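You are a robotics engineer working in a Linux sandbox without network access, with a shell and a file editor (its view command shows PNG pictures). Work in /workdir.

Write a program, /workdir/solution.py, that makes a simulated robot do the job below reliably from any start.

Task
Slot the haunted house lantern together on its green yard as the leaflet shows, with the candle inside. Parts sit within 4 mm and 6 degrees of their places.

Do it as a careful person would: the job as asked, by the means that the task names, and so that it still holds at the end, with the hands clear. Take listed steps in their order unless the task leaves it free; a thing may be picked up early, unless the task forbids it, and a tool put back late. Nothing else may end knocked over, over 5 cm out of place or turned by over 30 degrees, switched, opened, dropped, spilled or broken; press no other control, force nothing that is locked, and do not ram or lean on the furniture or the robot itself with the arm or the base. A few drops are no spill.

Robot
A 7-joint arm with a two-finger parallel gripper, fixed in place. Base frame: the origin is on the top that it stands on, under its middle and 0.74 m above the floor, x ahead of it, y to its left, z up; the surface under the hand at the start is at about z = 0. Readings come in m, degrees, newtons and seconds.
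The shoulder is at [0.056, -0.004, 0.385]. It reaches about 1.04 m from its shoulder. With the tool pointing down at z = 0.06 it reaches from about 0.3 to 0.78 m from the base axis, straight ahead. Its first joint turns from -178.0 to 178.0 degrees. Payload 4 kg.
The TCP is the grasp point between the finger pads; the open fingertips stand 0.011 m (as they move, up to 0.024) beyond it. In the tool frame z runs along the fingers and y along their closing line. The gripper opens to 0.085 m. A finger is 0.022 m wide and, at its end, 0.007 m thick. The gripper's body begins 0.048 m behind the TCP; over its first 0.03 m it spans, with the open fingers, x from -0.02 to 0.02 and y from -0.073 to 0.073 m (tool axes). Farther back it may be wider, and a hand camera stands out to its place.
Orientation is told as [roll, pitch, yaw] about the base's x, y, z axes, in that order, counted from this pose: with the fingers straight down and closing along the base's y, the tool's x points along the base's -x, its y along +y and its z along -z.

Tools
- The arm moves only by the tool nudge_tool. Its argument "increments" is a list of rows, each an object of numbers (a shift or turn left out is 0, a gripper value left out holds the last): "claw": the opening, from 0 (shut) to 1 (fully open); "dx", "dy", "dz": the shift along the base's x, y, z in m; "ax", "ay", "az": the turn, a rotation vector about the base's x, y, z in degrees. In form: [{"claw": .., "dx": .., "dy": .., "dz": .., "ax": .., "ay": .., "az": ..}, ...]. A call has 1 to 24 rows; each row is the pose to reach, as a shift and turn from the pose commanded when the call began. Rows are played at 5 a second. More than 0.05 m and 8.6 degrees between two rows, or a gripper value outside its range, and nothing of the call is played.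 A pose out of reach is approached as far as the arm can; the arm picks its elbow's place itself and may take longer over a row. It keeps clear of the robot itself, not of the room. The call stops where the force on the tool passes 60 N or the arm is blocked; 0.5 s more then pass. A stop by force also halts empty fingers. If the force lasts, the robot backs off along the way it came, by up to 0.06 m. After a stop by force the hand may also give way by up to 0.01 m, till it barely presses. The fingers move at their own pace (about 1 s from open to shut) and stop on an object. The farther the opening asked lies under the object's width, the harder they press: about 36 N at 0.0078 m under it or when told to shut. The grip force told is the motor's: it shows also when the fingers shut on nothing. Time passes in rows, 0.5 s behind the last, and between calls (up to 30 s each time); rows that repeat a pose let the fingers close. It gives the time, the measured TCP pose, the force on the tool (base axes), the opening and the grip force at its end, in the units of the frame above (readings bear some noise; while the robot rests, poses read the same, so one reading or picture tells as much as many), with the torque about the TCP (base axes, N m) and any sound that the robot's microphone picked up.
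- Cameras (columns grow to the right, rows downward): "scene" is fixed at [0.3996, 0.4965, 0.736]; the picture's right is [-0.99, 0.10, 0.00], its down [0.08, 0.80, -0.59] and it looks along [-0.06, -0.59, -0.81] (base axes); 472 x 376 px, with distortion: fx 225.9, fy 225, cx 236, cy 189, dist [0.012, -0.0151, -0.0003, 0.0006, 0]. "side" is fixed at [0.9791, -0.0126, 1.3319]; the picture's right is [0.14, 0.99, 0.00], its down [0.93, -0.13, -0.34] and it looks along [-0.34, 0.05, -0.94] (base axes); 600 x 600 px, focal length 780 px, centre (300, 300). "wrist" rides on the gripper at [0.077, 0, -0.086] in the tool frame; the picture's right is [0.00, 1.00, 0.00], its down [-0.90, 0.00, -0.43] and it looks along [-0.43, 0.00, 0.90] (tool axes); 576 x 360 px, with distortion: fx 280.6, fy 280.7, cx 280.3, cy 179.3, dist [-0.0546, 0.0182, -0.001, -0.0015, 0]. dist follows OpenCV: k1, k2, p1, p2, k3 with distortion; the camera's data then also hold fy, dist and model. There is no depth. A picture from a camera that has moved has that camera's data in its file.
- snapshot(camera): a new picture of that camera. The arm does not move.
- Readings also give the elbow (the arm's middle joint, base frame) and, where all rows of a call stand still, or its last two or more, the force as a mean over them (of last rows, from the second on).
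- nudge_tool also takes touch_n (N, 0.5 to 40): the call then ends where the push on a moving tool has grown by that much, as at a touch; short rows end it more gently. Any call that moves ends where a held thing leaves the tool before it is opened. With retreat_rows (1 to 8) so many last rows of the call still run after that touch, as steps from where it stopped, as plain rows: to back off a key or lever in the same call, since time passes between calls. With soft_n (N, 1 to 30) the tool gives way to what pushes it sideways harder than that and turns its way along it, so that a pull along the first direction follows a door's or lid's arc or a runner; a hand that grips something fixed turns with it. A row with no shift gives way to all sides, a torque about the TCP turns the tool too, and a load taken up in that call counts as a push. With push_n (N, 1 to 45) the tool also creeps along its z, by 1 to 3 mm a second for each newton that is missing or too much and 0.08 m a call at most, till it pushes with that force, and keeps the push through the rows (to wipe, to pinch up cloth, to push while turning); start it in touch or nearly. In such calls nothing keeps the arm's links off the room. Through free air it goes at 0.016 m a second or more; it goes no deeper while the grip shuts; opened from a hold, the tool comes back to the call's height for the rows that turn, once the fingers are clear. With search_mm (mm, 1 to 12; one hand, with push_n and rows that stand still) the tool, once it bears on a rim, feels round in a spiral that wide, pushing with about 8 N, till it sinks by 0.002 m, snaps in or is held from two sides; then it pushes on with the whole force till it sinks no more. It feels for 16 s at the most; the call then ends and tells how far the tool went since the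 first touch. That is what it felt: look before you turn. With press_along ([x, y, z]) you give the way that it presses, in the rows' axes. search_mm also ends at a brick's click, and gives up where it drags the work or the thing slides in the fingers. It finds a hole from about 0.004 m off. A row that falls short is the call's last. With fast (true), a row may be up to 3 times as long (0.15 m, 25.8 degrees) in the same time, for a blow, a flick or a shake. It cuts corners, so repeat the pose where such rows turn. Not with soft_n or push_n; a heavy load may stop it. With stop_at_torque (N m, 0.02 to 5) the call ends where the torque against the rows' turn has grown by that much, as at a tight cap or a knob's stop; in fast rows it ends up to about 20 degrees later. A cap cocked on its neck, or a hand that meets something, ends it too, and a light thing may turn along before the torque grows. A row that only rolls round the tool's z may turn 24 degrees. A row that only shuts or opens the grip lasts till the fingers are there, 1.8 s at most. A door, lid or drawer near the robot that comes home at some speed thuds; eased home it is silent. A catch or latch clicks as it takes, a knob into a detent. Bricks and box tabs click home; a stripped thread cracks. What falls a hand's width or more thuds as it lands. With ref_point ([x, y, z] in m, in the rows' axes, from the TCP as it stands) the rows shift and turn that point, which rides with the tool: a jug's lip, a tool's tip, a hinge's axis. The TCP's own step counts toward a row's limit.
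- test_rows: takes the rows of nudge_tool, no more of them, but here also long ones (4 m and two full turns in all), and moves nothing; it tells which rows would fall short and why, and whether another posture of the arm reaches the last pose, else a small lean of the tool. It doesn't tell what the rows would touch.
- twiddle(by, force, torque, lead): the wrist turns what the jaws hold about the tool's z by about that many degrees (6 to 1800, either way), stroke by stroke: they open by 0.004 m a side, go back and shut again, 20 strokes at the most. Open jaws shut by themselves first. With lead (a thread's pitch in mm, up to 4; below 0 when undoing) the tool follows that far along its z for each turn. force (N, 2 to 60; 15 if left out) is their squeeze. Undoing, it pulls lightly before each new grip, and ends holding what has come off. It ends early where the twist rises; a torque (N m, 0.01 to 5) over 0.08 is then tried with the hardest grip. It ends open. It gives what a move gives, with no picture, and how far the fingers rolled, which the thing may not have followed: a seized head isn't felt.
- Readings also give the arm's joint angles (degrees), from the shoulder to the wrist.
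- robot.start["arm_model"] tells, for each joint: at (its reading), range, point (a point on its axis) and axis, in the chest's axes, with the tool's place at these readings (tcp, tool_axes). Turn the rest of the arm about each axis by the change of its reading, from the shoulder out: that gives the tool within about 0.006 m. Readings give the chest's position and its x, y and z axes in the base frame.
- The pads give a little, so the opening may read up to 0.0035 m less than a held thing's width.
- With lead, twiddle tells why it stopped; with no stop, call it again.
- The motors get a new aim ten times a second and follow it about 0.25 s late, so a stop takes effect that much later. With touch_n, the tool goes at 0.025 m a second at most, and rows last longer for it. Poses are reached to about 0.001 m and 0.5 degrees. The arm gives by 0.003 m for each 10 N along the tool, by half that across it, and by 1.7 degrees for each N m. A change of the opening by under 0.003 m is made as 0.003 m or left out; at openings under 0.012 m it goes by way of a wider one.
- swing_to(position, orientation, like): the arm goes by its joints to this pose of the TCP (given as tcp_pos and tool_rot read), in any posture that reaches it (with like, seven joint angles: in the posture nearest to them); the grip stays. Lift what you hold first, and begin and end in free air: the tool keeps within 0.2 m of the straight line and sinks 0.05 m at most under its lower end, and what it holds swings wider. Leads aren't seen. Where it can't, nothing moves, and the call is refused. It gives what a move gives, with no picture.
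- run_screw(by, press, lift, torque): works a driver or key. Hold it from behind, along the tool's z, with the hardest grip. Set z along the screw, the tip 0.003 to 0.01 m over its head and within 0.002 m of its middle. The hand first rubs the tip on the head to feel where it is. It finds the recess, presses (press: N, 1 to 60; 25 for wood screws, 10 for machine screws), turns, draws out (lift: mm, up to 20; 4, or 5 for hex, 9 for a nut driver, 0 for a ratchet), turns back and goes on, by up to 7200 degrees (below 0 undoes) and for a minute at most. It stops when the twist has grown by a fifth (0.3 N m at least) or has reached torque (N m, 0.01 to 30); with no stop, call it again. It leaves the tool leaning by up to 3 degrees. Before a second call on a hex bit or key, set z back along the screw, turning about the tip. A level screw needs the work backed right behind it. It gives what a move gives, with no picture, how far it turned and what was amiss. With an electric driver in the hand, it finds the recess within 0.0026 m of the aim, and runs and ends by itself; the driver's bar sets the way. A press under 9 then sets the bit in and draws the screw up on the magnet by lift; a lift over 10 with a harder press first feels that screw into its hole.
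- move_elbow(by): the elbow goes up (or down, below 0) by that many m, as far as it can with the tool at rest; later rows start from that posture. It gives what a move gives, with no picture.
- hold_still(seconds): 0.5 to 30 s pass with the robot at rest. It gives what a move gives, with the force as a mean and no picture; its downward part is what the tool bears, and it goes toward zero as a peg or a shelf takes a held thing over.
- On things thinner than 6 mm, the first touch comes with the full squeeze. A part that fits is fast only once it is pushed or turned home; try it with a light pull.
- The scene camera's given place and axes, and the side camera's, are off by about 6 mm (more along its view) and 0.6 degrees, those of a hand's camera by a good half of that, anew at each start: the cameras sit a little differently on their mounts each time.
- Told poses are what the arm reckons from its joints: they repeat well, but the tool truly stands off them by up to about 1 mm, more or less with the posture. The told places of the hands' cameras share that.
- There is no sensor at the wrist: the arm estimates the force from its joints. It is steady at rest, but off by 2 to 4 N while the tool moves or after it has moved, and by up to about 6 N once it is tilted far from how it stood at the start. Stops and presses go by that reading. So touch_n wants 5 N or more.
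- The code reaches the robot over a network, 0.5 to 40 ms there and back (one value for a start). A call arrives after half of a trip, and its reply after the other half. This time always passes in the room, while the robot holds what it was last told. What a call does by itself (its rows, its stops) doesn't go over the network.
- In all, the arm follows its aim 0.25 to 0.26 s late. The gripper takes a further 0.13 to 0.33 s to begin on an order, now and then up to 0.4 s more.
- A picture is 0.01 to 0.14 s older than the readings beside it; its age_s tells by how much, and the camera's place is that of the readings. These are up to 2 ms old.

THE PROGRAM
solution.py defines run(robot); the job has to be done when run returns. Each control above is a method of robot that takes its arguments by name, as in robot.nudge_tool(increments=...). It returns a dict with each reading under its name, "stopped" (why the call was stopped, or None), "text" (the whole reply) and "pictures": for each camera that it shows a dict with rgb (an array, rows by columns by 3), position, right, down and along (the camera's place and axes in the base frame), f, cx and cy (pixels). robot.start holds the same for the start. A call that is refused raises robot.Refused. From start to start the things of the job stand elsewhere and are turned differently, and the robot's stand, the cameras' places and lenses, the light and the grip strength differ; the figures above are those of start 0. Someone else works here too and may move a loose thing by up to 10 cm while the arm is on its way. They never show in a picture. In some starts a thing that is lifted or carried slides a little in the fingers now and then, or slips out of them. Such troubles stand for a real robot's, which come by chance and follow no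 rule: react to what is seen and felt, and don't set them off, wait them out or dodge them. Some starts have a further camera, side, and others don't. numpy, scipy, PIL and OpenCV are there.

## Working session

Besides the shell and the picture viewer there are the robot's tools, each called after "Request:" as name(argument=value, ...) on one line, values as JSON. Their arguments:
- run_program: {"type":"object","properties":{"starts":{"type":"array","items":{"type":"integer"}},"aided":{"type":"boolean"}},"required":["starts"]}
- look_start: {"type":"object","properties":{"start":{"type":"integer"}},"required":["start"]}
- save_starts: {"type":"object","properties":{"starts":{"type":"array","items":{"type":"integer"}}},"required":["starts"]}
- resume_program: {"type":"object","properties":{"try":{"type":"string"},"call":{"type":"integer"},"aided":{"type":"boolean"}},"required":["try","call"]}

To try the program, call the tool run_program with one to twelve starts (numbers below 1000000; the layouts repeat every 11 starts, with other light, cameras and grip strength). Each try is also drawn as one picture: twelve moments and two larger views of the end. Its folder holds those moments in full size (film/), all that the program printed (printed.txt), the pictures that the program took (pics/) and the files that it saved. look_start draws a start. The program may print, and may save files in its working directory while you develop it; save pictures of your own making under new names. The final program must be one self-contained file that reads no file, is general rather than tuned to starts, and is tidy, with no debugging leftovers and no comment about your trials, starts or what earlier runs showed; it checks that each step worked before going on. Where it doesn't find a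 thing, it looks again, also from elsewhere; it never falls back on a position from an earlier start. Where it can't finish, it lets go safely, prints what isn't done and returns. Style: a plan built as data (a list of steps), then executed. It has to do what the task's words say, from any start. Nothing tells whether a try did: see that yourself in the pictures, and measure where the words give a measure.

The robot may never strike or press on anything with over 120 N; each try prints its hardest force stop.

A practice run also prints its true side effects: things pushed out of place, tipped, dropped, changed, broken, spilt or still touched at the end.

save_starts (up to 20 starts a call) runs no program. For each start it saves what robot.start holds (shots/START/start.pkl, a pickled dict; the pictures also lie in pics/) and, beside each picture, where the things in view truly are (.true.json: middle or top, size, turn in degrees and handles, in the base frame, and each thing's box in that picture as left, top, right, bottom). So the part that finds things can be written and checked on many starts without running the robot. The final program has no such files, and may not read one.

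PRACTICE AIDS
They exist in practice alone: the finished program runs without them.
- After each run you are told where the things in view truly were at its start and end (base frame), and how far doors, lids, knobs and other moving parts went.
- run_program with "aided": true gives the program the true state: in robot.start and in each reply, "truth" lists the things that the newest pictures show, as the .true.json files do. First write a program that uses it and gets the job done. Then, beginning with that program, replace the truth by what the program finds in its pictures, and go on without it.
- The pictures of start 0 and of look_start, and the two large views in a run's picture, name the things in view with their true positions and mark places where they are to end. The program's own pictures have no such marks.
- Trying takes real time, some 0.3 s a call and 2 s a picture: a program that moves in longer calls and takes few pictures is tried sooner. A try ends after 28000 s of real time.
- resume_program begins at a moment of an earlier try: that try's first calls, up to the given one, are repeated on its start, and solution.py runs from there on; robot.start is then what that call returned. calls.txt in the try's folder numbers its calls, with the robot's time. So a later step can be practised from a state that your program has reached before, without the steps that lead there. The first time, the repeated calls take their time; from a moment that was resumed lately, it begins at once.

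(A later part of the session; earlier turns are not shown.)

View /workdir/v/a.png

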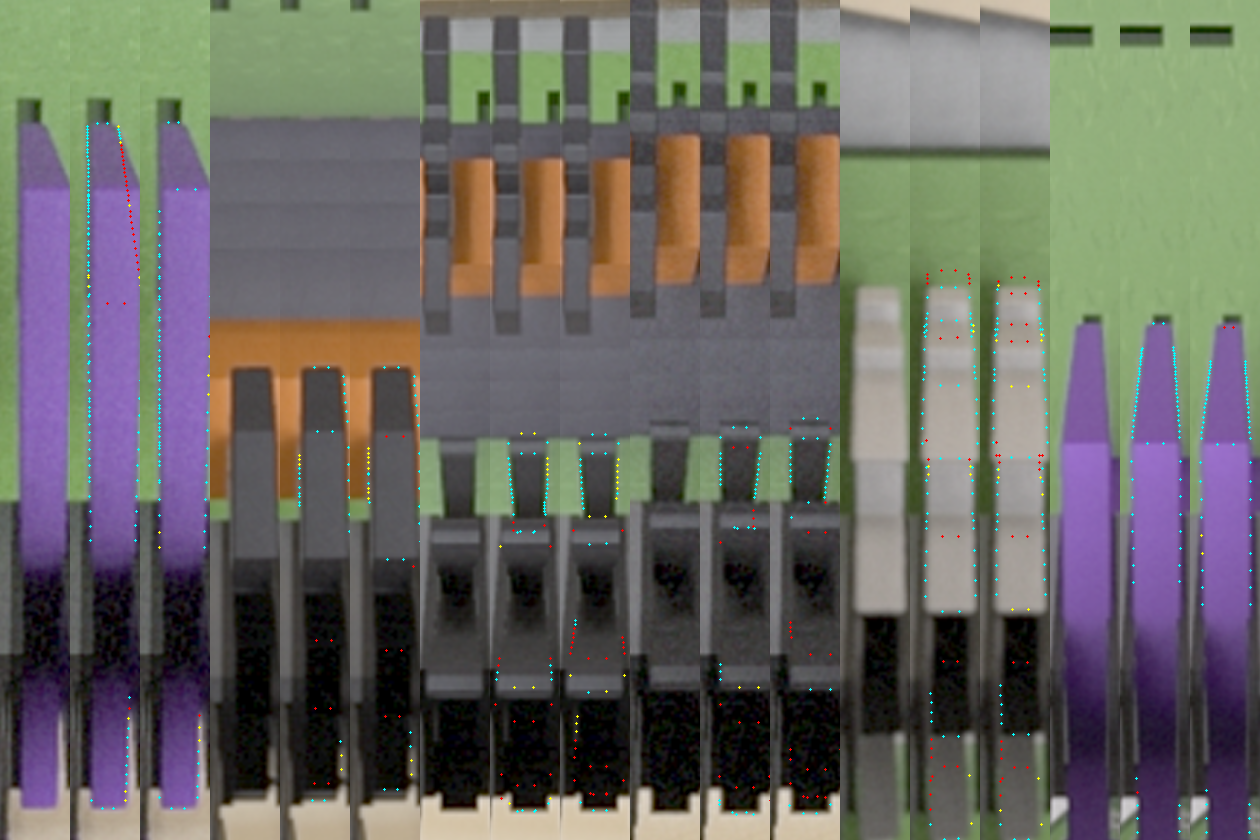

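```bash
cd /workdir && ls && wc -l src/*.py dev/*.py && cat build.sh && cat src/p1_shapes.py src/p2_kit.py
```

```text
build.sh
dev
pics
runs
shots
solution.py
src
start0
v
   223 src/p1_shapes.py
   107 src/p2_kit.py
   298 src/p3_vision.py
   134 src/p4_arm.py
   157 src/p5_room.py
   259 src/p6_job.py
    93 dev/base.py
    15 dev/cal1.py
    94 dev/cal2.py
    45 dev/ex2.py
    63 dev/ex3.py
    37 dev/fake.py
    20 dev/held.py
    60 dev/hf.py
    17 dev/lay.py
    18 dev/lay2.py
    56 dev/lib.py
     7 dev/o2.py
    21 dev/outl.py
    24 dev/rebuild.py
    34 dev/rec.py
    11 dev/sheet.py
    26 dev/states.py
    20 dev/t1.py
    19 dev/t10.py
    20 dev/t11.py
    15 dev/t12.py
    10 dev/t13.py
    28 dev/t14.py
    45 dev/t15.py
     9 dev/t16.py
    18 dev/t17.py
     3 dev/t2.py
    31 dev/t3.py
    17 dev/t4.py
    11 dev/t5.py
    19 dev/t6.py
    15 dev/t7.py
    19 dev/t8.py
    10 dev/t9.py
   126 dev/tail.py
    31 dev/tools.py
  2285 total
#!/bin/bash
cd /workdir
if [ "$1" = final ]; then cat src/p*.py > solution.py; else cat src/p*.py dev/tail.py $1 > solution.py; fi
python3 -c "import ast;ast.parse(open('solution.py').read())" && wc -l solution.py
"""Slots the haunted house lantern together on its yard, in the order of the leaflet.

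All lengths are in millimetres and all angles in degrees; poses are 4 x 4 matrices.
Things are found by fitting the kit's shapes to the edges in the hand camera's pictures.
"""
import functools
import itertools
from collections import namedtuple

import cv2
import numpy as np
from scipy.spatial.transform import Rotation


# ---------------------------------------------------------------- poses

def at(x=0.0, y=0.0, z=0.0, yaw=0.0):
    pose = turned(0, 0, yaw)
    pose[:3, 3] = x, y, z
    return pose


def turned(ax=0.0, ay=0.0, az=0.0):
    pose = np.eye(4)
    pose[:3, :3] = Rotation.from_rotvec([ax, ay, az], degrees=True).as_matrix()
    return pose


def twisted(twist):
    """The pose for a shift (first three numbers) and a rotation vector (last three)."""
    return at(*twist[:3]) @ turned(*twist[3:])


def twist_of(pose):
    return np.r_[pose[:3, 3], Rotation.from_matrix(pose[:3, :3]).as_rotvec(degrees=True)]


def carry(pose, points):
    return np.asarray(points, float) @ pose[:3, :3].T + pose[:3, 3]


def heading(pose):
    """The turn about the vertical, read off the y axis."""
    return np.degrees(np.arctan2(-pose[0, 1], pose[1, 1]))


def wrapped(angle, period=360.0):
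    return (angle + period / 2) % period - period / 2


def unit(vectors):
    return vectors / np.maximum(np.linalg.norm(vectors, axis=-1, keepdims=True), 1e-9)


def norm(vector):
    return float(np.linalg.norm(vector))


inv = np.linalg.inv
DOWN = turned(0, 180, 0)


# ---------------------------------------------------------------- shapes

def rectangle(x, y, width, height):
    return np.array([(-1, -1), (1, -1), (1, 1), (-1, 1)]) * (width / 2, height / 2) + (x, y)


def arc(x, y, rx, ry, first=0, last=345, count=24):
    angles = np.radians(np.linspace(first, last, count))
    return np.c_[x + rx * np.cos(angles), y + ry * np.sin(angles)]


def rounded(width, height, radius):
    corners = rectangle(0, 0, width - 2 * radius, height - 2 * radius)
    return np.vstack([arc(x, y, radius, radius, 180 + 90 * i, 270 + 90 * i, 5) for i, (x, y) in enumerate(corners)])


def arch(x, half, foot, spring):
    return np.vstack([[(x - half, foot), (x + half, foot)], arc(x, spring, half, half, 0, 180, 7)])


def mirrored(half):
    """A whole outline from its right half, given from the bottom to the top."""
    return np.array(half + [(-x, z) for x, z in half[::-1] if x], float)


class Solid:
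    """An outline with holes, drawn out from low to high along one axis and shrinking to taper at the top."""
    GRAIN, RIM = 0.25, 30.0

    def __init__(self, colour, outline, low, high, holes=(), marks=(), axis="z", taper=(1, 1)):
        self.colour, self.low, self.high, self.taper = colour, low, high, np.array(taper, float)
        self.loops = [np.array(outline, float)] + [np.array(hole, float)[::-1] for hole in holes]
        self.marks = [np.array(mark, float) for mark in marks]
        self.frame = {"z": np.eye(4), "y": turned(90, 0, 0), "x": turned(0, 0, 90) @ turned(90, 0, 0)}[axis]
        self.corner = self.loops[0].min(0) - self.RIM
        ends = carry(self.frame, [np.r_[self.loops[0].min(0), low], np.r_[self.loops[0].max(0), high]])
        self.box = np.array([ends.min(0), ends.max(0)])

    def field(self):
        width, height = ((self.loops[0].max(0) + self.RIM - self.corner) / self.GRAIN).astype(int) + 1
        mask = np.zeros((height, width), np.uint8)
        cv2.fillPoly(mask, [np.round((loop - self.corner) / self.GRAIN).astype(np.int32) for loop in self.loops], 1)
        outside, inside = (cv2.distanceTransform(m, cv2.DIST_L2, 5) for m in (1 - mask, mask))
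        return (outside - np.maximum(inside - 1, 0)) * self.GRAIN

    def scale(self, level):
        share = np.clip((np.asarray(level) - self.low) / (self.high - self.low), 0, 1)
        return 1 + share[..., None] * (self.taper - 1)

    def distance(self, points):
        """How far the points are from the solid, roughly; below zero inside it."""
        local = points @ self.frame[:3, :3]
        scale = self.scale(local[..., 2])
        cell = (local[..., :2] / scale - self.corner) / self.GRAIN
        near = np.clip(np.round(cell), 0, np.array(self.field.shape[::-1]) - 1).astype(int)
        beyond = np.maximum(np.linalg.norm(cell - near, axis=-1) - 1, 0) * self.GRAIN
        across = (self.field[near[..., 1], near[..., 0]] + beyond) * scale.min(-1) * (1 if self.taper[0] == 1 else 0.7)
        along = np.maximum(self.low - local[..., 2], local[..., 2] - self.high)
        return np.where((across > 0) & (along > 0), np.hypot(across, along), np.maximum(across, along))

    def lifted(self, loop, level):
        return np.c_[loop * self.scale(level), np.full(len(loop), level)]

    def edges(self, spacing):
        """Rows of point, direction and the normals of the two faces that meet there, each as long as its face."""
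        up, lines = np.array([0, 0, np.ptp(self.loops[0], axis=0).min()]), []
        for loop in self.loops:
            foot, head = self.lifted(loop, self.low), self.lifted(loop, self.high)
            runs, rises = np.roll(foot, -1, 0) - foot, head - foot
            for i, side in enumerate(np.cross(runs, rises)):
                after = (i + 1) % len(loop)
                lines += [(ring[i], ring[after], side / norm(runs[i]), cap) for ring, cap in ((foot, -up), (head, up))]
                if np.cross(runs[i - 1], runs[i])[2] > 0:
                    lines.append((foot[i], head[i], np.cross(runs[i - 1], unit(rises[i])), side / norm(rises[i])))
        for mark in self.marks:
            ring = np.c_[mark, np.full(len(mark), self.high)]
            lines += [(a, b, up, up) for a, b in zip(ring, np.roll(ring, -1, 0))]
        rows = []
        for a, b, one, other in lines:
            count = max(int(round(norm(b - a) / spacing)), 2 if norm(b - a) > 5.5 else 1)
            rows += [(a + (b - a) * (i + 1) / (count + 1), unit(b - a), one, other) for i in range(count)]
        return np.array(rows) @ self.frame[:3, :3].T

    def skin(self, spacing):
        """Points all over the surface."""
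        low, high = self.loops[0].min(0), self.loops[0].max(0)
        grid = np.array(list(itertools.product(*(np.arange(a + min(spacing, b - a) / 2, b, spacing)
                                                 for a, b in zip(low, high)))))
        cell = np.round((grid - self.corner) / self.GRAIN).astype(int)
        grid = grid[self.field[cell[:, 1], cell[:, 0]] < 0]
        rim = np.vstack([np.linspace(a, b, int(norm(b - a) / spacing) + 1, endpoint=False)
                         for a, b in zip(self.loops[0], np.roll(self.loops[0], -1, 0))])
        levels = np.linspace(self.low, self.high, int((self.high - self.low) / spacing) + 2)
        points = [self.lifted(grid, self.low), self.lifted(grid, self.high)] + [self.lifted(rim, z) for z in levels]
        return carry(self.frame, np.vstack(points))


class Shape:
    """A rigid thing made of solids."""

    def __init__(self, solids, spacing=2.5):
        self.solids, self.spacing = solids, spacing
        boxes = np.vstack([solid.box for solid in solids])
        self.box = np.array([boxes.min(0), boxes.max(0)])

    def edges(self):
        return np.vstack([solid.edges(self.spacing) for solid in self.solids])

    def skin(self):
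        return np.vstack([solid.skin(7.0) for solid in self.solids])

    def distance(self, points):
        return np.min([solid.distance(points) for solid in self.solids], 0)

    def hides(self, eye, points, margin=-0.4):
        """Which of the points the shape hides from the eye, both given in the shape's frame."""
        hidden, rays = np.zeros(len(points), bool), points - eye
        rays = np.where(np.abs(rays) < 1e-6, 1e-6, rays)
        for solid in self.solids:
            ends = (solid.box[:, None] + np.array([-margin, margin])[:, None, None] - eye) / rays
            enter, leave = np.maximum(ends.min(0).max(1), 0), np.minimum(ends.max(0).min(1), 1)
            hit = np.flatnonzero((enter < leave) & ~hidden)
            if len(hit):
                shares = np.linspace(enter[hit], leave[hit], 18)[1:-1]
                hidden[hit] = (solid.distance(eye + shares[..., None] * rays[hit]) < margin).any(0)
        return hidden


def block(colour, xs, ys, zs):
    return Solid(colour, rectangle(np.mean(xs), np.mean(ys), xs[1] - xs[0], ys[1] - ys[0]), *zs)


def fingertip(opening):
    """How far the fingertips stand beyond the TCP."""
    return float(np.sqrt(57 ** 2 - (opening / 2 - 5.5) ** 2)) - 33


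@functools.cache
def hand_shape(opening):
    """The gripper in the tool frame, for a whole number of millimetres between the pads."""
    half, tip, share = opening / 2, fingertip(opening), opening / 85
    linkage = [(half + 1, tip - 40), (7, -56), (7, -96), (42, -96), (62 + 9 * share, -76 - 17 * share),
               (62 + 9 * share, -64 - 16 * share), (half + 31, tip - 43), (half + 15, tip - 36)]
    solids = [block("black", (-20, 20), (-30, 30), (-105, -49)),
              Solid("black", arc(0, 0, 38, 38, 0, 330, 12), -170, -104),
              Solid("white", arc(0, 0, 46, 46, 0, 330, 12), -260, -170),
              block("black", (-55, -30), (-17, 17), (-121, -85))]
    for side in (1, -1):
        solids += [block("black", (-11, 11), sorted((side * half, side * (half + 7))), (tip - 38, tip)),
                   block("black", (-9, 9), sorted((side * (half + 7), side * (half + 14))), (tip - 40, tip - 5)),
                   Solid("black", [(side * y, z) for y, z in linkage[::side]], -17, 17, axis="x")]
    return Shape(solids)


CAMERA_HOUSING = Shape([block("black", (63, 99), (-22, 22), (-117, -82)),
                        block("black", (37, 63), (-6, 6), (-127, -105)),
                        block("white", (37, 83), (-45, 45), (-168, -137))])


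# ---------------------------------------------------------------- the kit

THICK, TAB, PLAY = 6.0, 15.0, 0.7

# shape: in a frame whose origin lies on the face that the part rests on when it is seated
# sink: how far it reaches below that face; grip: the height at which the pads take it; width: between the pads
Kind = namedtuple("Kind", "shape sink grip width flat")


def plate(colour, outline, tab, grip, holes=()):
    solids = [Solid(colour, outline, -THICK / 2, THICK / 2, holes, axis="y"),
              Solid("wood", mirrored([(tab / 2 - 1.2, -TAB), (tab / 2, 1.2 - TAB), (tab / 2, 0)]),
                    -THICK / 2, THICK / 2, axis="y")]
    return Kind(Shape(solids), TAB, grip, THICK, True)


def slot(x, y, tab, yaw=0):
    return rectangle(x, y, *(tab + PLAY, THICK + PLAY)[::-1 if yaw else 1])


KINDS = {
    "round-window wall": plate("purple", rectangle(0, 42.5, 96, 85), 60, 75, [arc(0, 52, 14, 14)]),
    "door wall": plate("purple", rectangle(0, 42.5, 96, 85), 60, 75,
                       [arch(0, 11, 7, 39), arch(-29, 8, 45, 67), arch(29, 8, 45, 67)]),
    "narrow wall": plate("purple", rectangle(0, 42.5, 64, 85), 40, 75,
                         [rectangle(x, z, 9.5, 12) for x in (-6.25, 6.25) for z in (45, 60)]),
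    "bat": plate("black", mirrored([(8.6, 0), (4.5, 15), (13, 22), (20, 17), (26.3, 26.3), (36, 22), (32.6, 36.7),
                                    (20, 45), (13.4, 35), (6.4, 34.2), (5.8, 45), (2.4, 39.2)]), 12, 30),
    "tree": plate("black", mirrored([(13, 0), (7.2, 24.6), (7.5, 32), (21.7, 49), (29, 74.7), (26, 76.4), (16, 53.7),
                                     (6.5, 44), (5.2, 65.7), (14.7, 81), (17, 101.5), (13.6, 102), (9.8, 85.3),
                                     (4.5, 76.5), (1.8, 113.5)]), 18, 85),
    "gravestone": plate("grey", arch(0, 17, 0, 29), 24, 30),
    "fence": plate("white", mirrored([(39, 0), (39, 8), (36, 8), (36, 21), (39, 21), (39, 27), (36, 27), (36, 34),
                                      (31.5, 43), (27, 34), (27, 27), (15, 27), (15, 34), (10.5, 43), (6, 34),
                                      (6, 27)]), 50, 28, [rectangle(x, 14.5, 12, 13) for x in (-21, 0, 21)]),
    "candle": Kind(Shape([Solid("cream", arc(0, 0, 18, 18, 0, 352.5, 48), -12, 28),
                          Solid("flame", arc(0, 0, 3, 3, 0, 315, 8), 28, 48, taper=(0.3, 0.3))]), 12, 21, 36, False),
    "roof": Kind(Shape([Solid("black", rectangle(0, 0, 82, 64), -8, 0),
                        Solid("black", rectangle(0, 0, 112, 94), 0, 40, taper=(0.25, 0.3)),
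                        Solid("orange", rectangle(0, 0, 28, 28), 40, 72, marks=[slot(0, 0, 12)])]), 8, 63, 28, False),
}
CHIMNEY_TOP = 72.0

YARD_TOP, BOARD_TOP, WALL_HEIGHT = 22.0, 20.0, 85.0
YARD_SLOTS = [(0, 71, 60), (0, -1, 60), (-45, 35, 40, 90), (45, 35, 40, 90), (92, 40, 18), (-94, 50, 24),
              (-88, -15, 24), (-70, -78, 50), (70, -78, 50)]
YARD_STONES = [arc(x, y, 14, 9) for x, y in ((0, -20), (4, -41), (-2, -62), (1, -83))]
YARD = Shape([Solid("green", rounded(250, 190, 11), -YARD_TOP, 0,
                    marks=[slot(*s) for s in YARD_SLOTS] + [arc(0, 35, 18.6, 18.6, 0, 350, 36)] + YARD_STONES)], 4.0)

# How the kit comes: the kind, place and tab of what each board holds.
PACKING = {
    "parts board": [("round-window wall", 54.7, 96, 60), ("narrow wall", -60.3, 96, 40),
                    ("door wall", 54.7, 32, 60), ("fence", -60.3, 32, 50), ("bat", 54.7, -32, 12),
                    ("gravestone", -60.3, -32, 24), ("fence", 54.7, -96, 50)],
    "fittings board": [("tree", 59.7, 96, 18), ("narrow wall", 59.7, 30, 40), ("gravestone", 59.7, -35, 24),
                       ("candle", -55, -75, None), ("roof", -50.3, 60, None)],
}
BOARDS = {name: Shape([Solid("wood", rounded(230, 260, 6), -BOARD_TOP, 0,
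                             marks=[slot(x, y, tab) for _, x, y, tab in items if tab])], 4.0)
          for name, items in PACKING.items()}

# The leaflet's steps: which kind of part goes onto what, and where.
Step = namedtuple("Step", "number kind onto x y z yaw")
PLAN = [
    Step(2, "candle", "yard", 0, 35, 0, 0),
    Step(3, "round-window wall", "yard", 0, 71, 0, 0),
    Step(4, "narrow wall", "yard", -45, 35, 0, 90),
    Step(4, "narrow wall", "yard", 45, 35, 0, 90),
    Step(5, "door wall", "yard", 0, -1, 0, 0),
    Step(6, "roof", "yard", 0, 35, WALL_HEIGHT, 0),
    Step(7, "bat", "roof", 0, 0, CHIMNEY_TOP, 0),
    Step(8, "tree", "yard", 92, 40, 0, 0),
    Step(9, "gravestone", "yard", -94, 50, 0, 0),
    Step(9, "gravestone", "yard", -88, -15, 0, 0),
    Step(10, "fence", "yard", -70, -78, 0, 0),
    Step(10, "fence", "yard", 70, -78, 0, 0),
]


class Body:
    """A thing in the room. Its place is told relative to what it rides on, if anything."""

    def __init__(self, name, shape, local=None, parent=None):
        self.name, self.shape, self.local, self.parent = name, shape, local, parent
        self.loose = False

    @property
    def pose(self):
        return self.local if self.parent is None else self.parent.pose @ self.local

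    @pose.setter
    def pose(self, pose):
        self.local = pose if self.parent is None else inv(self.parent.pose) @ pose

    @property
    def edges(self):
        return self.shape.edges @ self.pose[:3, :3].T + np.outer([1, 0, 0, 0], self.pose[:3, 3])

    def ride(self, parent):
        pose, self.parent = self.pose, parent
        self.pose = pose

    def rides_on(self, other):
        return self is other or (self.parent is not None and not self.loose and self.parent.rides_on(other))
```

```bash
cd /workdir && cat src/p3_vision.py src/p4_arm.py
```

```text
# ---------------------------------------------------------------- pictures

DIRECTIONS = 8
# For each paint: its shares of red, green and blue, how far they may be off, and its range of brightness.
PAINTS = {
    "green": ((0.32, 0.46, 0.22), 0.08, 25, 130), "wood": ((0.39, 0.34, 0.27), 0.05, 50, 170),
    "purple": ((0.34, 0.19, 0.47), 0.13, 15, 110), "orange": ((0.57, 0.29, 0.14), 0.14, 25, 140),
    "black": ((0.35, 0.32, 0.33), 0.16, -10, 48), "grey": ((0.35, 0.33, 0.32), 0.08, 40, 100),
    "white": ((0.35, 0.33, 0.32), 0.08, 75, 300), "cream": ((0.37, 0.34, 0.29), 0.08, 75, 300),
    "flame": ((0.45, 0.34, 0.21), 0.12, 50, 220),
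}
Outline = namedtuple("Outline", "points pixels normals lines")


def told_pose(picture):
    pose = np.eye(4)
    pose[:3, :3] = Rotation.from_matrix(np.array([picture[k] for k in ("right", "down", "along")]).T).as_matrix()
    pose[:3, 3] = 1000 * np.asarray(picture["position"])
    return pose


def sample(image, pixels, how=cv2.INTER_LINEAR):
    """The image's values at a two-dimensional array of pixels; zero outside it."""
    return cv2.remap(image, np.ascontiguousarray(pixels, np.float32), None, how)


def ramp(value, low, high):
    return np.clip((value - low) / (high - low), 0, 1)


def balanced(rgb):
    """The picture with its greys made neutral and of a set brightness."""
    flat, gain = cv2.blur(rgb, (5, 5))[::4, ::4].reshape(-1, 3), np.ones(3)
    flat = flat[flat.mean(1) > 0.3 * np.percentile(flat.mean(1), 90)]
    level = np.percentile(flat.mean(1), 80)
    for spread in (0.25, 0.12):
        greys = flat[np.ptp(flat * gain, axis=1) < spread * (flat * gain).max(1)]
        if len(greys) > 200:
            gain = np.median(greys, 0).mean() / np.median(greys, 0)
    return (rgb * gain * 120 / max(level, 10)).astype(np.float32)


class Image:
    """Colours and edges, of a picture or of its projection onto a level."""

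    def __init__(self, rgb, grain=None):
        self.rgb, self.size = rgb, np.array(rgb.shape[1::-1])
        channels = rgb @ np.float32([[0.33, 0.7, -0.35], [0.34, -0.7, -0.35], [0.33, 0.0, 0.7]])
        smooth = cv2.GaussianBlur(channels, (0, 0), 0.6)
        self.slope = [cv2.Scharr(smooth, cv2.CV_32F, *order, scale=1 / 32) for order in ((1, 0), (0, 1))]
        self.grain = grain or max(float(np.percentile(np.linalg.norm(self.slope[0], axis=2), 40)), 0.3)

    def strength(self, contrast):
        return ramp(contrast, 1.6 * self.grain, 3 * self.grain + 3)

    def edge_map(self, direction):
        """How surely each pixel lies on an edge whose normal has that direction."""
        angle = direction * np.pi / DIRECTIONS
        c, s = np.float32(np.cos(angle)), np.float32(np.sin(angle))
        across = np.linalg.norm(c * self.slope[0] + s * self.slope[1], axis=2)
        along = np.linalg.norm(c * self.slope[1] - s * self.slope[0], axis=2)
        peak = across / np.maximum(cv2.dilate(across, np.ones((3, 3), np.uint8)), 1e-3)
        return (self.strength(across - 0.7 * along) * ramp(peak, 0.45, 0.95)).astype(np.float32)

    def edge_maps(self):
        return np.array([self.edge_map(direction) for direction in range(DIRECTIONS)])

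    def likeness(self, colour):
        """How much each pixel looks like that paint."""
        shares, tolerance, dim, bright = PAINTS[colour]
        level = np.maximum(self.rgb.mean(2), 1)
        off = np.linalg.norm(self.rgb / (3 * level[..., None]) - np.float32(shares), axis=2)
        return ramp(tolerance - off, 0, tolerance / 2) * ramp(np.minimum(level - dim, bright - level), -8, 8)


class View(Image):
    """A picture with the camera that took it and, for the hand camera, the hand that stands in it."""

    def __init__(self, picture, mount=None, tool=None, opening=0):
        super().__init__(balanced(np.asarray(picture["rgb"], np.float32)[..., :3]))
        self.focal = np.array([picture["f"], picture.get("fy", picture["f"])])
        self.centre = np.array([picture["cx"], picture["cy"]])
        self.lens = np.asarray(picture.get("dist", np.zeros(5)), float)
        self.mount, self.tool, self.told = mount, tool, told_pose(picture)
        self.hand = None if tool is None else Body("hand", hand_shape(int(round(opening))), tool)

    @property
    def camera(self):
        return self.told if self.tool is None else self.tool @ self.mount.pose

    def project(self, points):
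        local = carry(inv(self.camera), points)
        x, y = np.moveaxis(np.clip(local[..., :2] / np.maximum(local[..., 2:], 1e-3), -1.6, 1.6), -1, 0)
        k1, k2, p1, p2, k3 = self.lens
        r2 = x * x + y * y
        gain = 1 + r2 * (k1 + r2 * (k2 + r2 * k3))
        bent = [x * gain + 2 * p1 * x * y + p2 * (r2 + 2 * x * x), y * gain + p1 * (r2 + 2 * y * y) + 2 * p2 * x * y]
        return np.where(local[..., 2:] > 5, np.stack(bent, -1) * self.focal + self.centre, -99)

    def shows(self, points, bodies=(), fingers=1.5):
        """Which points lie in the picture, hidden neither by the hand nor by the bodies."""
        pixels, eye = self.project(points), self.camera[:3, 3]
        seen = ((pixels > 4) & (pixels < self.size - 5)).all(1)
        for body, margin in [(body, -0.4) for body in bodies] + ([(self.hand, fingers)] if self.hand else []):
            back = inv(body.pose)
            seen[seen] = ~body.shape.hides(carry(back, eye), carry(back, points[seen]), margin)
        return seen

    def outline(self, group, bodies, fingers=1.5):
        """The points on the group's edges that this picture should show."""
        rows = np.vstack([body.edges for body in group])
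        rays, normals = self.camera[:3, 3] - rows[:, 0], unit(rows[:, 2:])
        facing = np.einsum("nfi,ni->nf", normals, unit(rays))
        breadth = np.einsum("nfi,ni->nf", rows[:, 2:], rays) * self.focal[0] / (rays ** 2).sum(1, keepdims=True)
        plain = (facing > 0.2) | (breadth > 4)     # the two edges of a narrower face are too easily confused
        bend = (normals[:, 0] * normals[:, 1]).sum(1)
        distinct = np.where((bend < 0.9) | (bend > 0.99999), plain.any(1) & (plain | (breadth < 0.8)).all(1),
                            facing.prod(1) < 0)
        rows = rows[distinct & (np.abs((rows[:, 1] * unit(rays)).sum(1)) < 0.995)]
        rows = rows[self.shows(rows[:, 0], bodies, fingers)]
        pixels = self.project(rows[:, 0])
        along = unit(self.project(rows[:, 0] + 0.2 * rows[:, 1]) - pixels)
        return Outline(rows[:, 0], pixels, along[:, ::-1] * (1, -1), rows[:, 1])

    def rates(self, points, frame):
        """How the points' pixels move for each part of a twist of the frame that they ride on."""
        steps = [frame @ twisted(0.05 * axis) @ inv(frame) for axis in np.eye(6)]
        return np.stack([self.project(carry(step, points)) - self.project(points) for step in steps], -1) / 0.05

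    def flattened(self, xs, ys, level):
        """The picture as it would lie on that level, over a grid of places."""
        places = np.stack(np.broadcast_arrays(xs, ys[:, None], level), -1)
        shrink = (xs[1] - xs[0]) * self.focal[0] / norm(places.mean((0, 1)) - self.camera[:3, 3])
        smooth = cv2.GaussianBlur(self.rgb, (0, 0), max(0.4 * shrink, 0.3))
        pixels = self.project(places)
        inside = ((pixels > 0) & (pixels < self.size - 1)).all(-1)
        inside = cv2.erode(inside.astype(np.uint8), np.ones((5, 5), np.uint8))
        return Image(sample(smooth, pixels), self.grain), inside

    def measure(self, pixels, normals, reach):
        """For each pixel the offset, along its normal, of the likeliest edge within reach, and its strength."""
        steps = np.arange(-reach - 0.5, reach + 0.51, 0.25)
        spots = pixels[:, None] + normals[:, None] * steps[:, None]
        gx, gy = (sample(slope, spots, cv2.INTER_CUBIC) for slope in self.slope)
        nx, ny = normals.T[..., None, None]
        across, along = np.linalg.norm(gx * nx + gy * ny, axis=2), np.linalg.norm(gy * nx - gx * ny, axis=2)
        before, middle, after = across[:, :-4], across[:, 2:-2], across[:, 4:]
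        peaks = (middle >= across[:, 1:-3]) & (middle >= across[:, 3:-1]) & (middle > np.maximum(before, after))
        contrast = np.where(peaks, np.maximum(middle - 0.7 * along[:, 2:-2], 0), 0)
        best = (np.sqrt(contrast) / (1 + (steps[2:-2] / reach) ** 2)).argmax(1)
        a, b, c, found = (values[np.arange(len(best)), best] for values in (before, middle, after, contrast))
        fine = np.clip(0.25 * (c - a) / np.maximum(2 * b - a - c, 1e-3), -0.25, 0.25)
        return steps[2:-2][best] + fine, self.strength(found)

    def support(self, group, bodies, fingers=1.5):
        """The share of the group's outline that the picture bears out, in the direction where that is least."""
        line = self.outline(group, bodies, fingers)
        if len(line.points) < 12:
            return 0.0
        offsets, strength = self.measure(line.pixels, line.normals, 1.5)
        borne = (strength > 0.25) & (np.abs(offsets) < 1.1)
        angles = np.arange(DIRECTIONS) * np.pi / DIRECTIONS
        weights = (line.normals @ np.array([np.cos(angles), np.sin(angles)])) ** 2 + 0.02
        return float(np.min(borne @ weights / weights.sum(0)))

    def painted(self, body, bodies):
        """The share of the body's visible surface that shows its paint."""
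        shares = []
        for solid in body.shape.solids:
            points = carry(body.pose, solid.skin(7.0))
            points = points[self.shows(points, bodies)]
            if len(points):
                shares.append(sample(self.likeness(solid.colour), self.project(points)[None])[0])
        return float(np.concatenate(shares).mean()) if shares else 0.0


# ---------------------------------------------------------------- fitting shapes to pictures

def riders(body, bodies):
    return [other for other in bodies if other.rides_on(body)]


def direction_bins(normals):
    return np.round(np.arctan2(normals[..., 1], normals[..., 0]) / np.pi * DIRECTIONS).astype(int) % DIRECTIONS


def align(view, body, bodies, spans, pivot=np.eye(4), fingers=1.5):
    """Moves the body to its best match among the twists within the spans, tried about the pivot."""
    line = view.outline(riders(body, bodies), bodies, fingers)
    if len(line.points) < 8:
        return
    pick = np.unique(np.linspace(0, len(line.points) - 1, 400).astype(int))
    rates, bins = view.rates(line.points[pick], body.pose @ pivot), direction_bins(line.normals[pick])
    speed = np.sqrt(np.mean(np.einsum("ni,nik->nk", line.normals[pick], rates) ** 2, 0))
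    counts = np.where(np.array(spans) > 0, np.maximum(np.ceil(np.array(spans) * speed / 1.2), 1), 0)
    while np.prod(2 * counts + 1) > 20000:
        counts[counts.argmax()] -= 1
    grid = np.array(list(itertools.product(*(np.linspace(-s, s, 2 * int(n) + 1) for s, n in zip(spans, counts)))))
    scores = []
    for twists in np.array_split(grid, len(grid) // 2000 + 1):
        spots = np.round(line.pixels[pick] + np.einsum("nik,gk->gni", rates, twists)).astype(int)
        spots = np.clip(spots, 0, view.size - 1)
        scores.append(view.edge_maps[bins, spots[..., 1], spots[..., 0]].mean(1))
    cost = 0.02 * ((grid / np.maximum(spans, 1e-6)) ** 2).sum(1)
    body.pose = body.pose @ pivot @ twisted(grid[(np.concatenate(scores) - cost).argmax()]) @ inv(pivot)


def refine(views, body, bodies, leeway, prior=None, pivot=np.eye(4), fingers=1.5, mount=None,
           reaches=(3, 2, 1.5, 1.5)):
    """Fits the body's pose to the edges in the views, and the camera's mount with it if one is given.

    The leeway says how far each part of a twist about the pivot may be expected to stray from the prior pose.
    """
    prior = body.pose if prior is None else prior
    stiffness = 1 / np.r_[leeway, [10, 10, 20, 1, 1, 1] if mount else [1e-4] * 6] ** 2
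    first_mount = mount.pose if mount else None
    for reach in reaches:
        rates, offsets, weights = [np.zeros((0, 12))], [np.zeros(0)], [np.zeros(0)]
        for view in views:
            line = view.outline(riders(body, bodies), bodies, fingers)
            if not len(line.points):
                continue
            moves = [view.rates(line.points, body.pose @ pivot), -view.rates(line.points, view.camera)]
            offset, strength = view.measure(line.pixels, line.normals, reach)
            rates.append(np.einsum("ni,nik->nk", line.normals, np.concatenate(moves, -1)))
            offsets.append(offset)
            weights.append(strength)
        rates, offsets, weights = np.vstack(rates), np.concatenate(offsets), np.concatenate(weights)
        strayed = np.r_[twist_of(inv(prior @ pivot) @ body.pose @ pivot),
                        twist_of(inv(first_mount) @ mount.pose) if mount else np.zeros(6)]
        step = np.zeros(12)
        for scale in reach * np.array([0.7, 0.5, 0.35, 0.25]):
            weight = weights / (1 + ((offsets - rates @ step) / scale) ** 2) / 0.6 ** 2
            step = np.linalg.solve((rates.T * weight) @ rates + np.diag(stiffness),
                                   rates.T @ (weight * offsets) - stiffness * strayed)
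        body.pose = body.pose @ pivot @ twisted(step[:6]) @ inv(pivot)
        if mount:
            mount.pose = mount.pose @ twisted(step[6:])


def thinned(rows, count):
    return rows[np.unique(np.linspace(0, len(rows) - 1, count).astype(int))] if len(rows) else rows


def signature(group):
    """What the group shows from above: sets of points, each with its paint or with the normals of its edges."""
    painted, rims = {}, []
    for body in group:
        for solid in body.shape.solids:
            points = carry(body.pose, solid.skin(7.0))
            if body.shape.box[1, 2] == 0:
                points = points[points[:, 2] > points[:, 2].max() - 1]
            if body.shape.box[1, 2] == 0 or solid.colour != "wood" or len(group) == 1:
                painted.setdefault(solid.colour, []).append(points)
        rows = body.edges
        rims.append(rows[(np.abs(rows[:, 1, 2]) < 0.2) & (unit(rows[:, 2:])[..., 2].max(1) > 0.6)])
    rims = thinned(np.vstack(rims), 220)
    return {colour: thinned(np.vstack(points), 40) for colour, points in painted.items()}, rims


def sweep(views, body, bodies, centre, radius, cell, count=4):
    """The likeliest poses of the body within the radius of the centre, at its present height and tilt."""
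    paints, rims = signature(riders(body, bodies))
    origin = body.pose[:3, 3] * (1, 1, 0)
    extent = max(np.linalg.norm((points - origin)[:, :2], axis=1).max() for points in [rims[:, 0], *paints.values()])
    inner, border = int(radius / cell), int(extent / cell) + 2
    xs, ys = (centre[i] + cell * np.arange(-inner - border, inner + border + 1) for i in (0, 1))

    @functools.cache
    def flattened(level):
        return [view.flattened(xs, ys, body.pose[2, 3] + level) for view in views]

    @functools.cache
    def evidence(level, cue):
        maps = [inside * (image.likeness(cue) if cue in PAINTS else image.edge_map(cue))
                for image, inside in flattened(level)]
        return cv2.GaussianBlur(np.mean(maps, 0).astype(np.float32), (0, 0), 0.7)

    def votes(points, cues, yaw):
        cells = np.round(carry(at(yaw=yaw), points - origin)[:, :2] / cell).astype(int) + border
        levels = np.round((points[:, 2] - body.pose[2, 3]) / (2 * cell)) * 2 * cell
        return sum(evidence(level, cue)[j:j + 2 * inner + 1, i:i + 2 * inner + 1]
                   for (i, j), level, cue in zip(cells, levels, cues)) / len(points)

    peaks = []
    for yaw in np.linspace(0, 360, int(np.clip(4 * extent / cell, 36, 120)), endpoint=False):
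        normals = carry(at(yaw=yaw + 90), rims[:, 1])
        score = votes(rims[:, 0], direction_bins(normals), yaw)
        score += 0.6 * np.mean([votes(points, [colour] * len(points), yaw) for colour, points in paints.items()], 0)
        row, column = np.unravel_index(score.argmax(), score.shape)
        peaks.append((score.max(), at(xs[border + column], ys[border + row], 0, yaw) @ at(*-origin) @ body.pose))
    best = []
    for score, pose in sorted(peaks, key=lambda peak: -peak[0]):
        if all(norm(twist_of(inv(pose) @ other)) > 20 for _, other in best):
            best.append((score, pose))
    return best[:count]


# ---------------------------------------------------------------- the arm

FULL_OPENING = 85.0
ROW_SHIFT, ROW_TURN, ROWS = 35.0, 6.0, 20


class Trouble(Exception):
    """Something did not go as planned; the step is begun again from what can be seen."""


def tool_pose(reply):
    pose = at(*1000 * np.asarray(reply["tcp_pos"]))
    pose[:3, :3] = Rotation.from_euler("xyz", reply["tool_rot"], degrees=True).as_matrix()
    return pose @ DOWN


def raised(pose, height):
    return at(z=height) @ pose


def gap(pose, other):
    """The shift and the turn, in the base's axes, that lead from one pose to the other."""
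    return other[:3, 3] - pose[:3, 3], twist_of(other @ inv(pose))[3:]


def blend(pose, other, share):
    shift, turn = gap(pose, other)
    mixed = turned(*share * turn) @ pose
    mixed[:3, 3] = pose[:3, 3] + share * shift
    return mixed


def line_of(poses, stride=ROW_SHIFT):
    """Poses a row apart that lead from the first one through the others."""
    rows = []
    for pose, other in zip(poses, poses[1:]):
        shift, turn = gap(pose, other)
        count = int(np.ceil(max(norm(shift) / stride, norm(turn) / ROW_TURN) - 1e-3))
        rows += [blend(pose, other, (i + 1) / count) for i in range(count)]
    return rows or [poses[-1]]


class Reach:
    """What the arm can reach with its elbow up."""

    def __init__(self, start):
        model = start["arm_model"]
        points = 1000 * np.array(model["point"] + [model["tcp"]])
        self.shoulder = 1000 * np.asarray(start["chest position"]) + (*points[0, :2], points[1, 2])
        self.upper, self.fore, self.hand = (norm(points[i + 2] - points[i]) for i in (1, 3, 5))
        self.near, self.far = 0.36 * (self.upper + self.fore), 0.98 * (self.upper + self.fore)

    def wrist(self, pose):
        return pose[:3, 3] - self.hand * pose[:3, 2] - self.shoulder

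    def joints(self, pose):
        wrist = self.wrist(pose)
        span, bearing = np.clip(norm(wrist), self.near, self.far), np.arctan2(wrist[1], wrist[0])
        lift = np.arccos((self.upper ** 2 + span ** 2 - self.fore ** 2) / (2 * self.upper * span))
        shoulder = np.arctan2(norm(wrist[:2]), wrist[2]) - lift
        elbow = np.arccos((span ** 2 - self.upper ** 2 - self.fore ** 2) / (2 * self.upper * self.fore))
        forearm = np.r_[np.sin(shoulder + elbow) * unit(wrist[:2]), np.cos(shoulder + elbow)]
        joints = np.degrees([bearing, shoulder, 0, elbow, 0, np.arccos(np.clip(forearm @ pose[:3, 2], -1, 1))])
        return np.r_[joints, wrapped(heading(pose) - joints[0] - 180)]

    def slack(self, pose):
        """About how many millimetres the pose lies within reach."""
        span, joints = norm(self.wrist(pose)), self.joints(pose)
        return min(span - self.near, self.far - span, 3 * (112 - joints[5]), 3 * (163 - abs(joints[6])))

    def pulled_in(self, pose):
        wrist = self.wrist(pose)
        radius = np.sqrt(max(np.clip(norm(wrist), self.near, self.far) ** 2 - wrist[2] ** 2, 0))
        return at(*(radius * unit(wrist[:2]) - wrist[:2])) @ pose

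    def way(self, start, goal):
        """Poses from start to goal, turning the way round that the last joint allows."""
        yaws = [joints[0] + joints[6] + 180 for joints in map(self.joints, (start, goal))]
        tilts = [inv(at(*pose[:3, 3], yaw)) @ pose for yaw, pose in zip(yaws, (start, goal))]
        shift = goal[:3, 3] - start[:3, 3]
        count = int(max(norm(shift[:2]) / 30, np.hypot(yaws[1] - yaws[0], norm(gap(*tilts)[1])) / 5.8)) + 1
        return [at(*start[:3, 3] + share * shift, yaws[0] + share * (yaws[1] - yaws[0])) @ blend(*tilts, share)
                for share in np.linspace(0, 1, count + 1)]


class Arm:
    """Moves the arm and keeps its latest readings. What the fingers hold rides on the body named hand."""

    def __init__(self, robot):
        self.robot, self.reach, self.hand = robot, Reach(robot.start), Body("hand", None)
        self.note(robot.start)
        self.aim = self.tool

    def note(self, reply):
        self.reply, self.hand.pose = reply, tool_pose(reply)
        self.opening = 1000 * reply["gripper_width"]

    @property
    def tool(self):
        return self.hand.pose

    def play(self, poses, opening=None, **options):
        """Goes through the poses, a row each, and tells whether it got to the end without a stop."""
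        claw = {} if opening is None else {"claw": float(np.clip(opening / FULL_OPENING, 0, 1))}
        for first in range(0, len(poses), ROWS):
            batch = poses[first:first + ROWS]
            steps = [np.r_[shift / 1000, turn] for shift, turn in (gap(self.aim, pose) for pose in batch)]
            rows = [dict(zip(("dx", "dy", "dz", "ax", "ay", "az"), step.tolist()), **claw) for step in steps]
            self.note(self.robot.nudge_tool(increments=rows, **options))
            shift, turn = gap(self.tool, batch[-1])
            if self.reply["stopped"] or norm(shift) > 8 or norm(turn) > 3:
                self.aim = self.tool
                return False
            self.aim = blend(batch[-1], self.tool, 1.0 if "push_n" in options else 0.2)
        return True

    def glide(self, *goals, stride=ROW_SHIFT, **options):
        return self.play(line_of([self.aim, *goals], stride) + [goals[-1]], **options)

    def grip(self, opening):
        self.play([self.aim], opening)

    def swing(self, goal):
        """Goes by the joints, into the posture with the elbow up."""
        angles = Rotation.from_matrix((goal @ inv(DOWN))[:3, :3]).as_euler("xyz", degrees=True)
        try:
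            self.note(self.robot.swing_to(position=(goal[:3, 3] / 1000).tolist(), orientation=angles.tolist(),
                                          like=self.reach.joints(goal).tolist()))
        except self.robot.Refused:
            return False
        self.aim = self.tool
        return not self.reply["stopped"]
```

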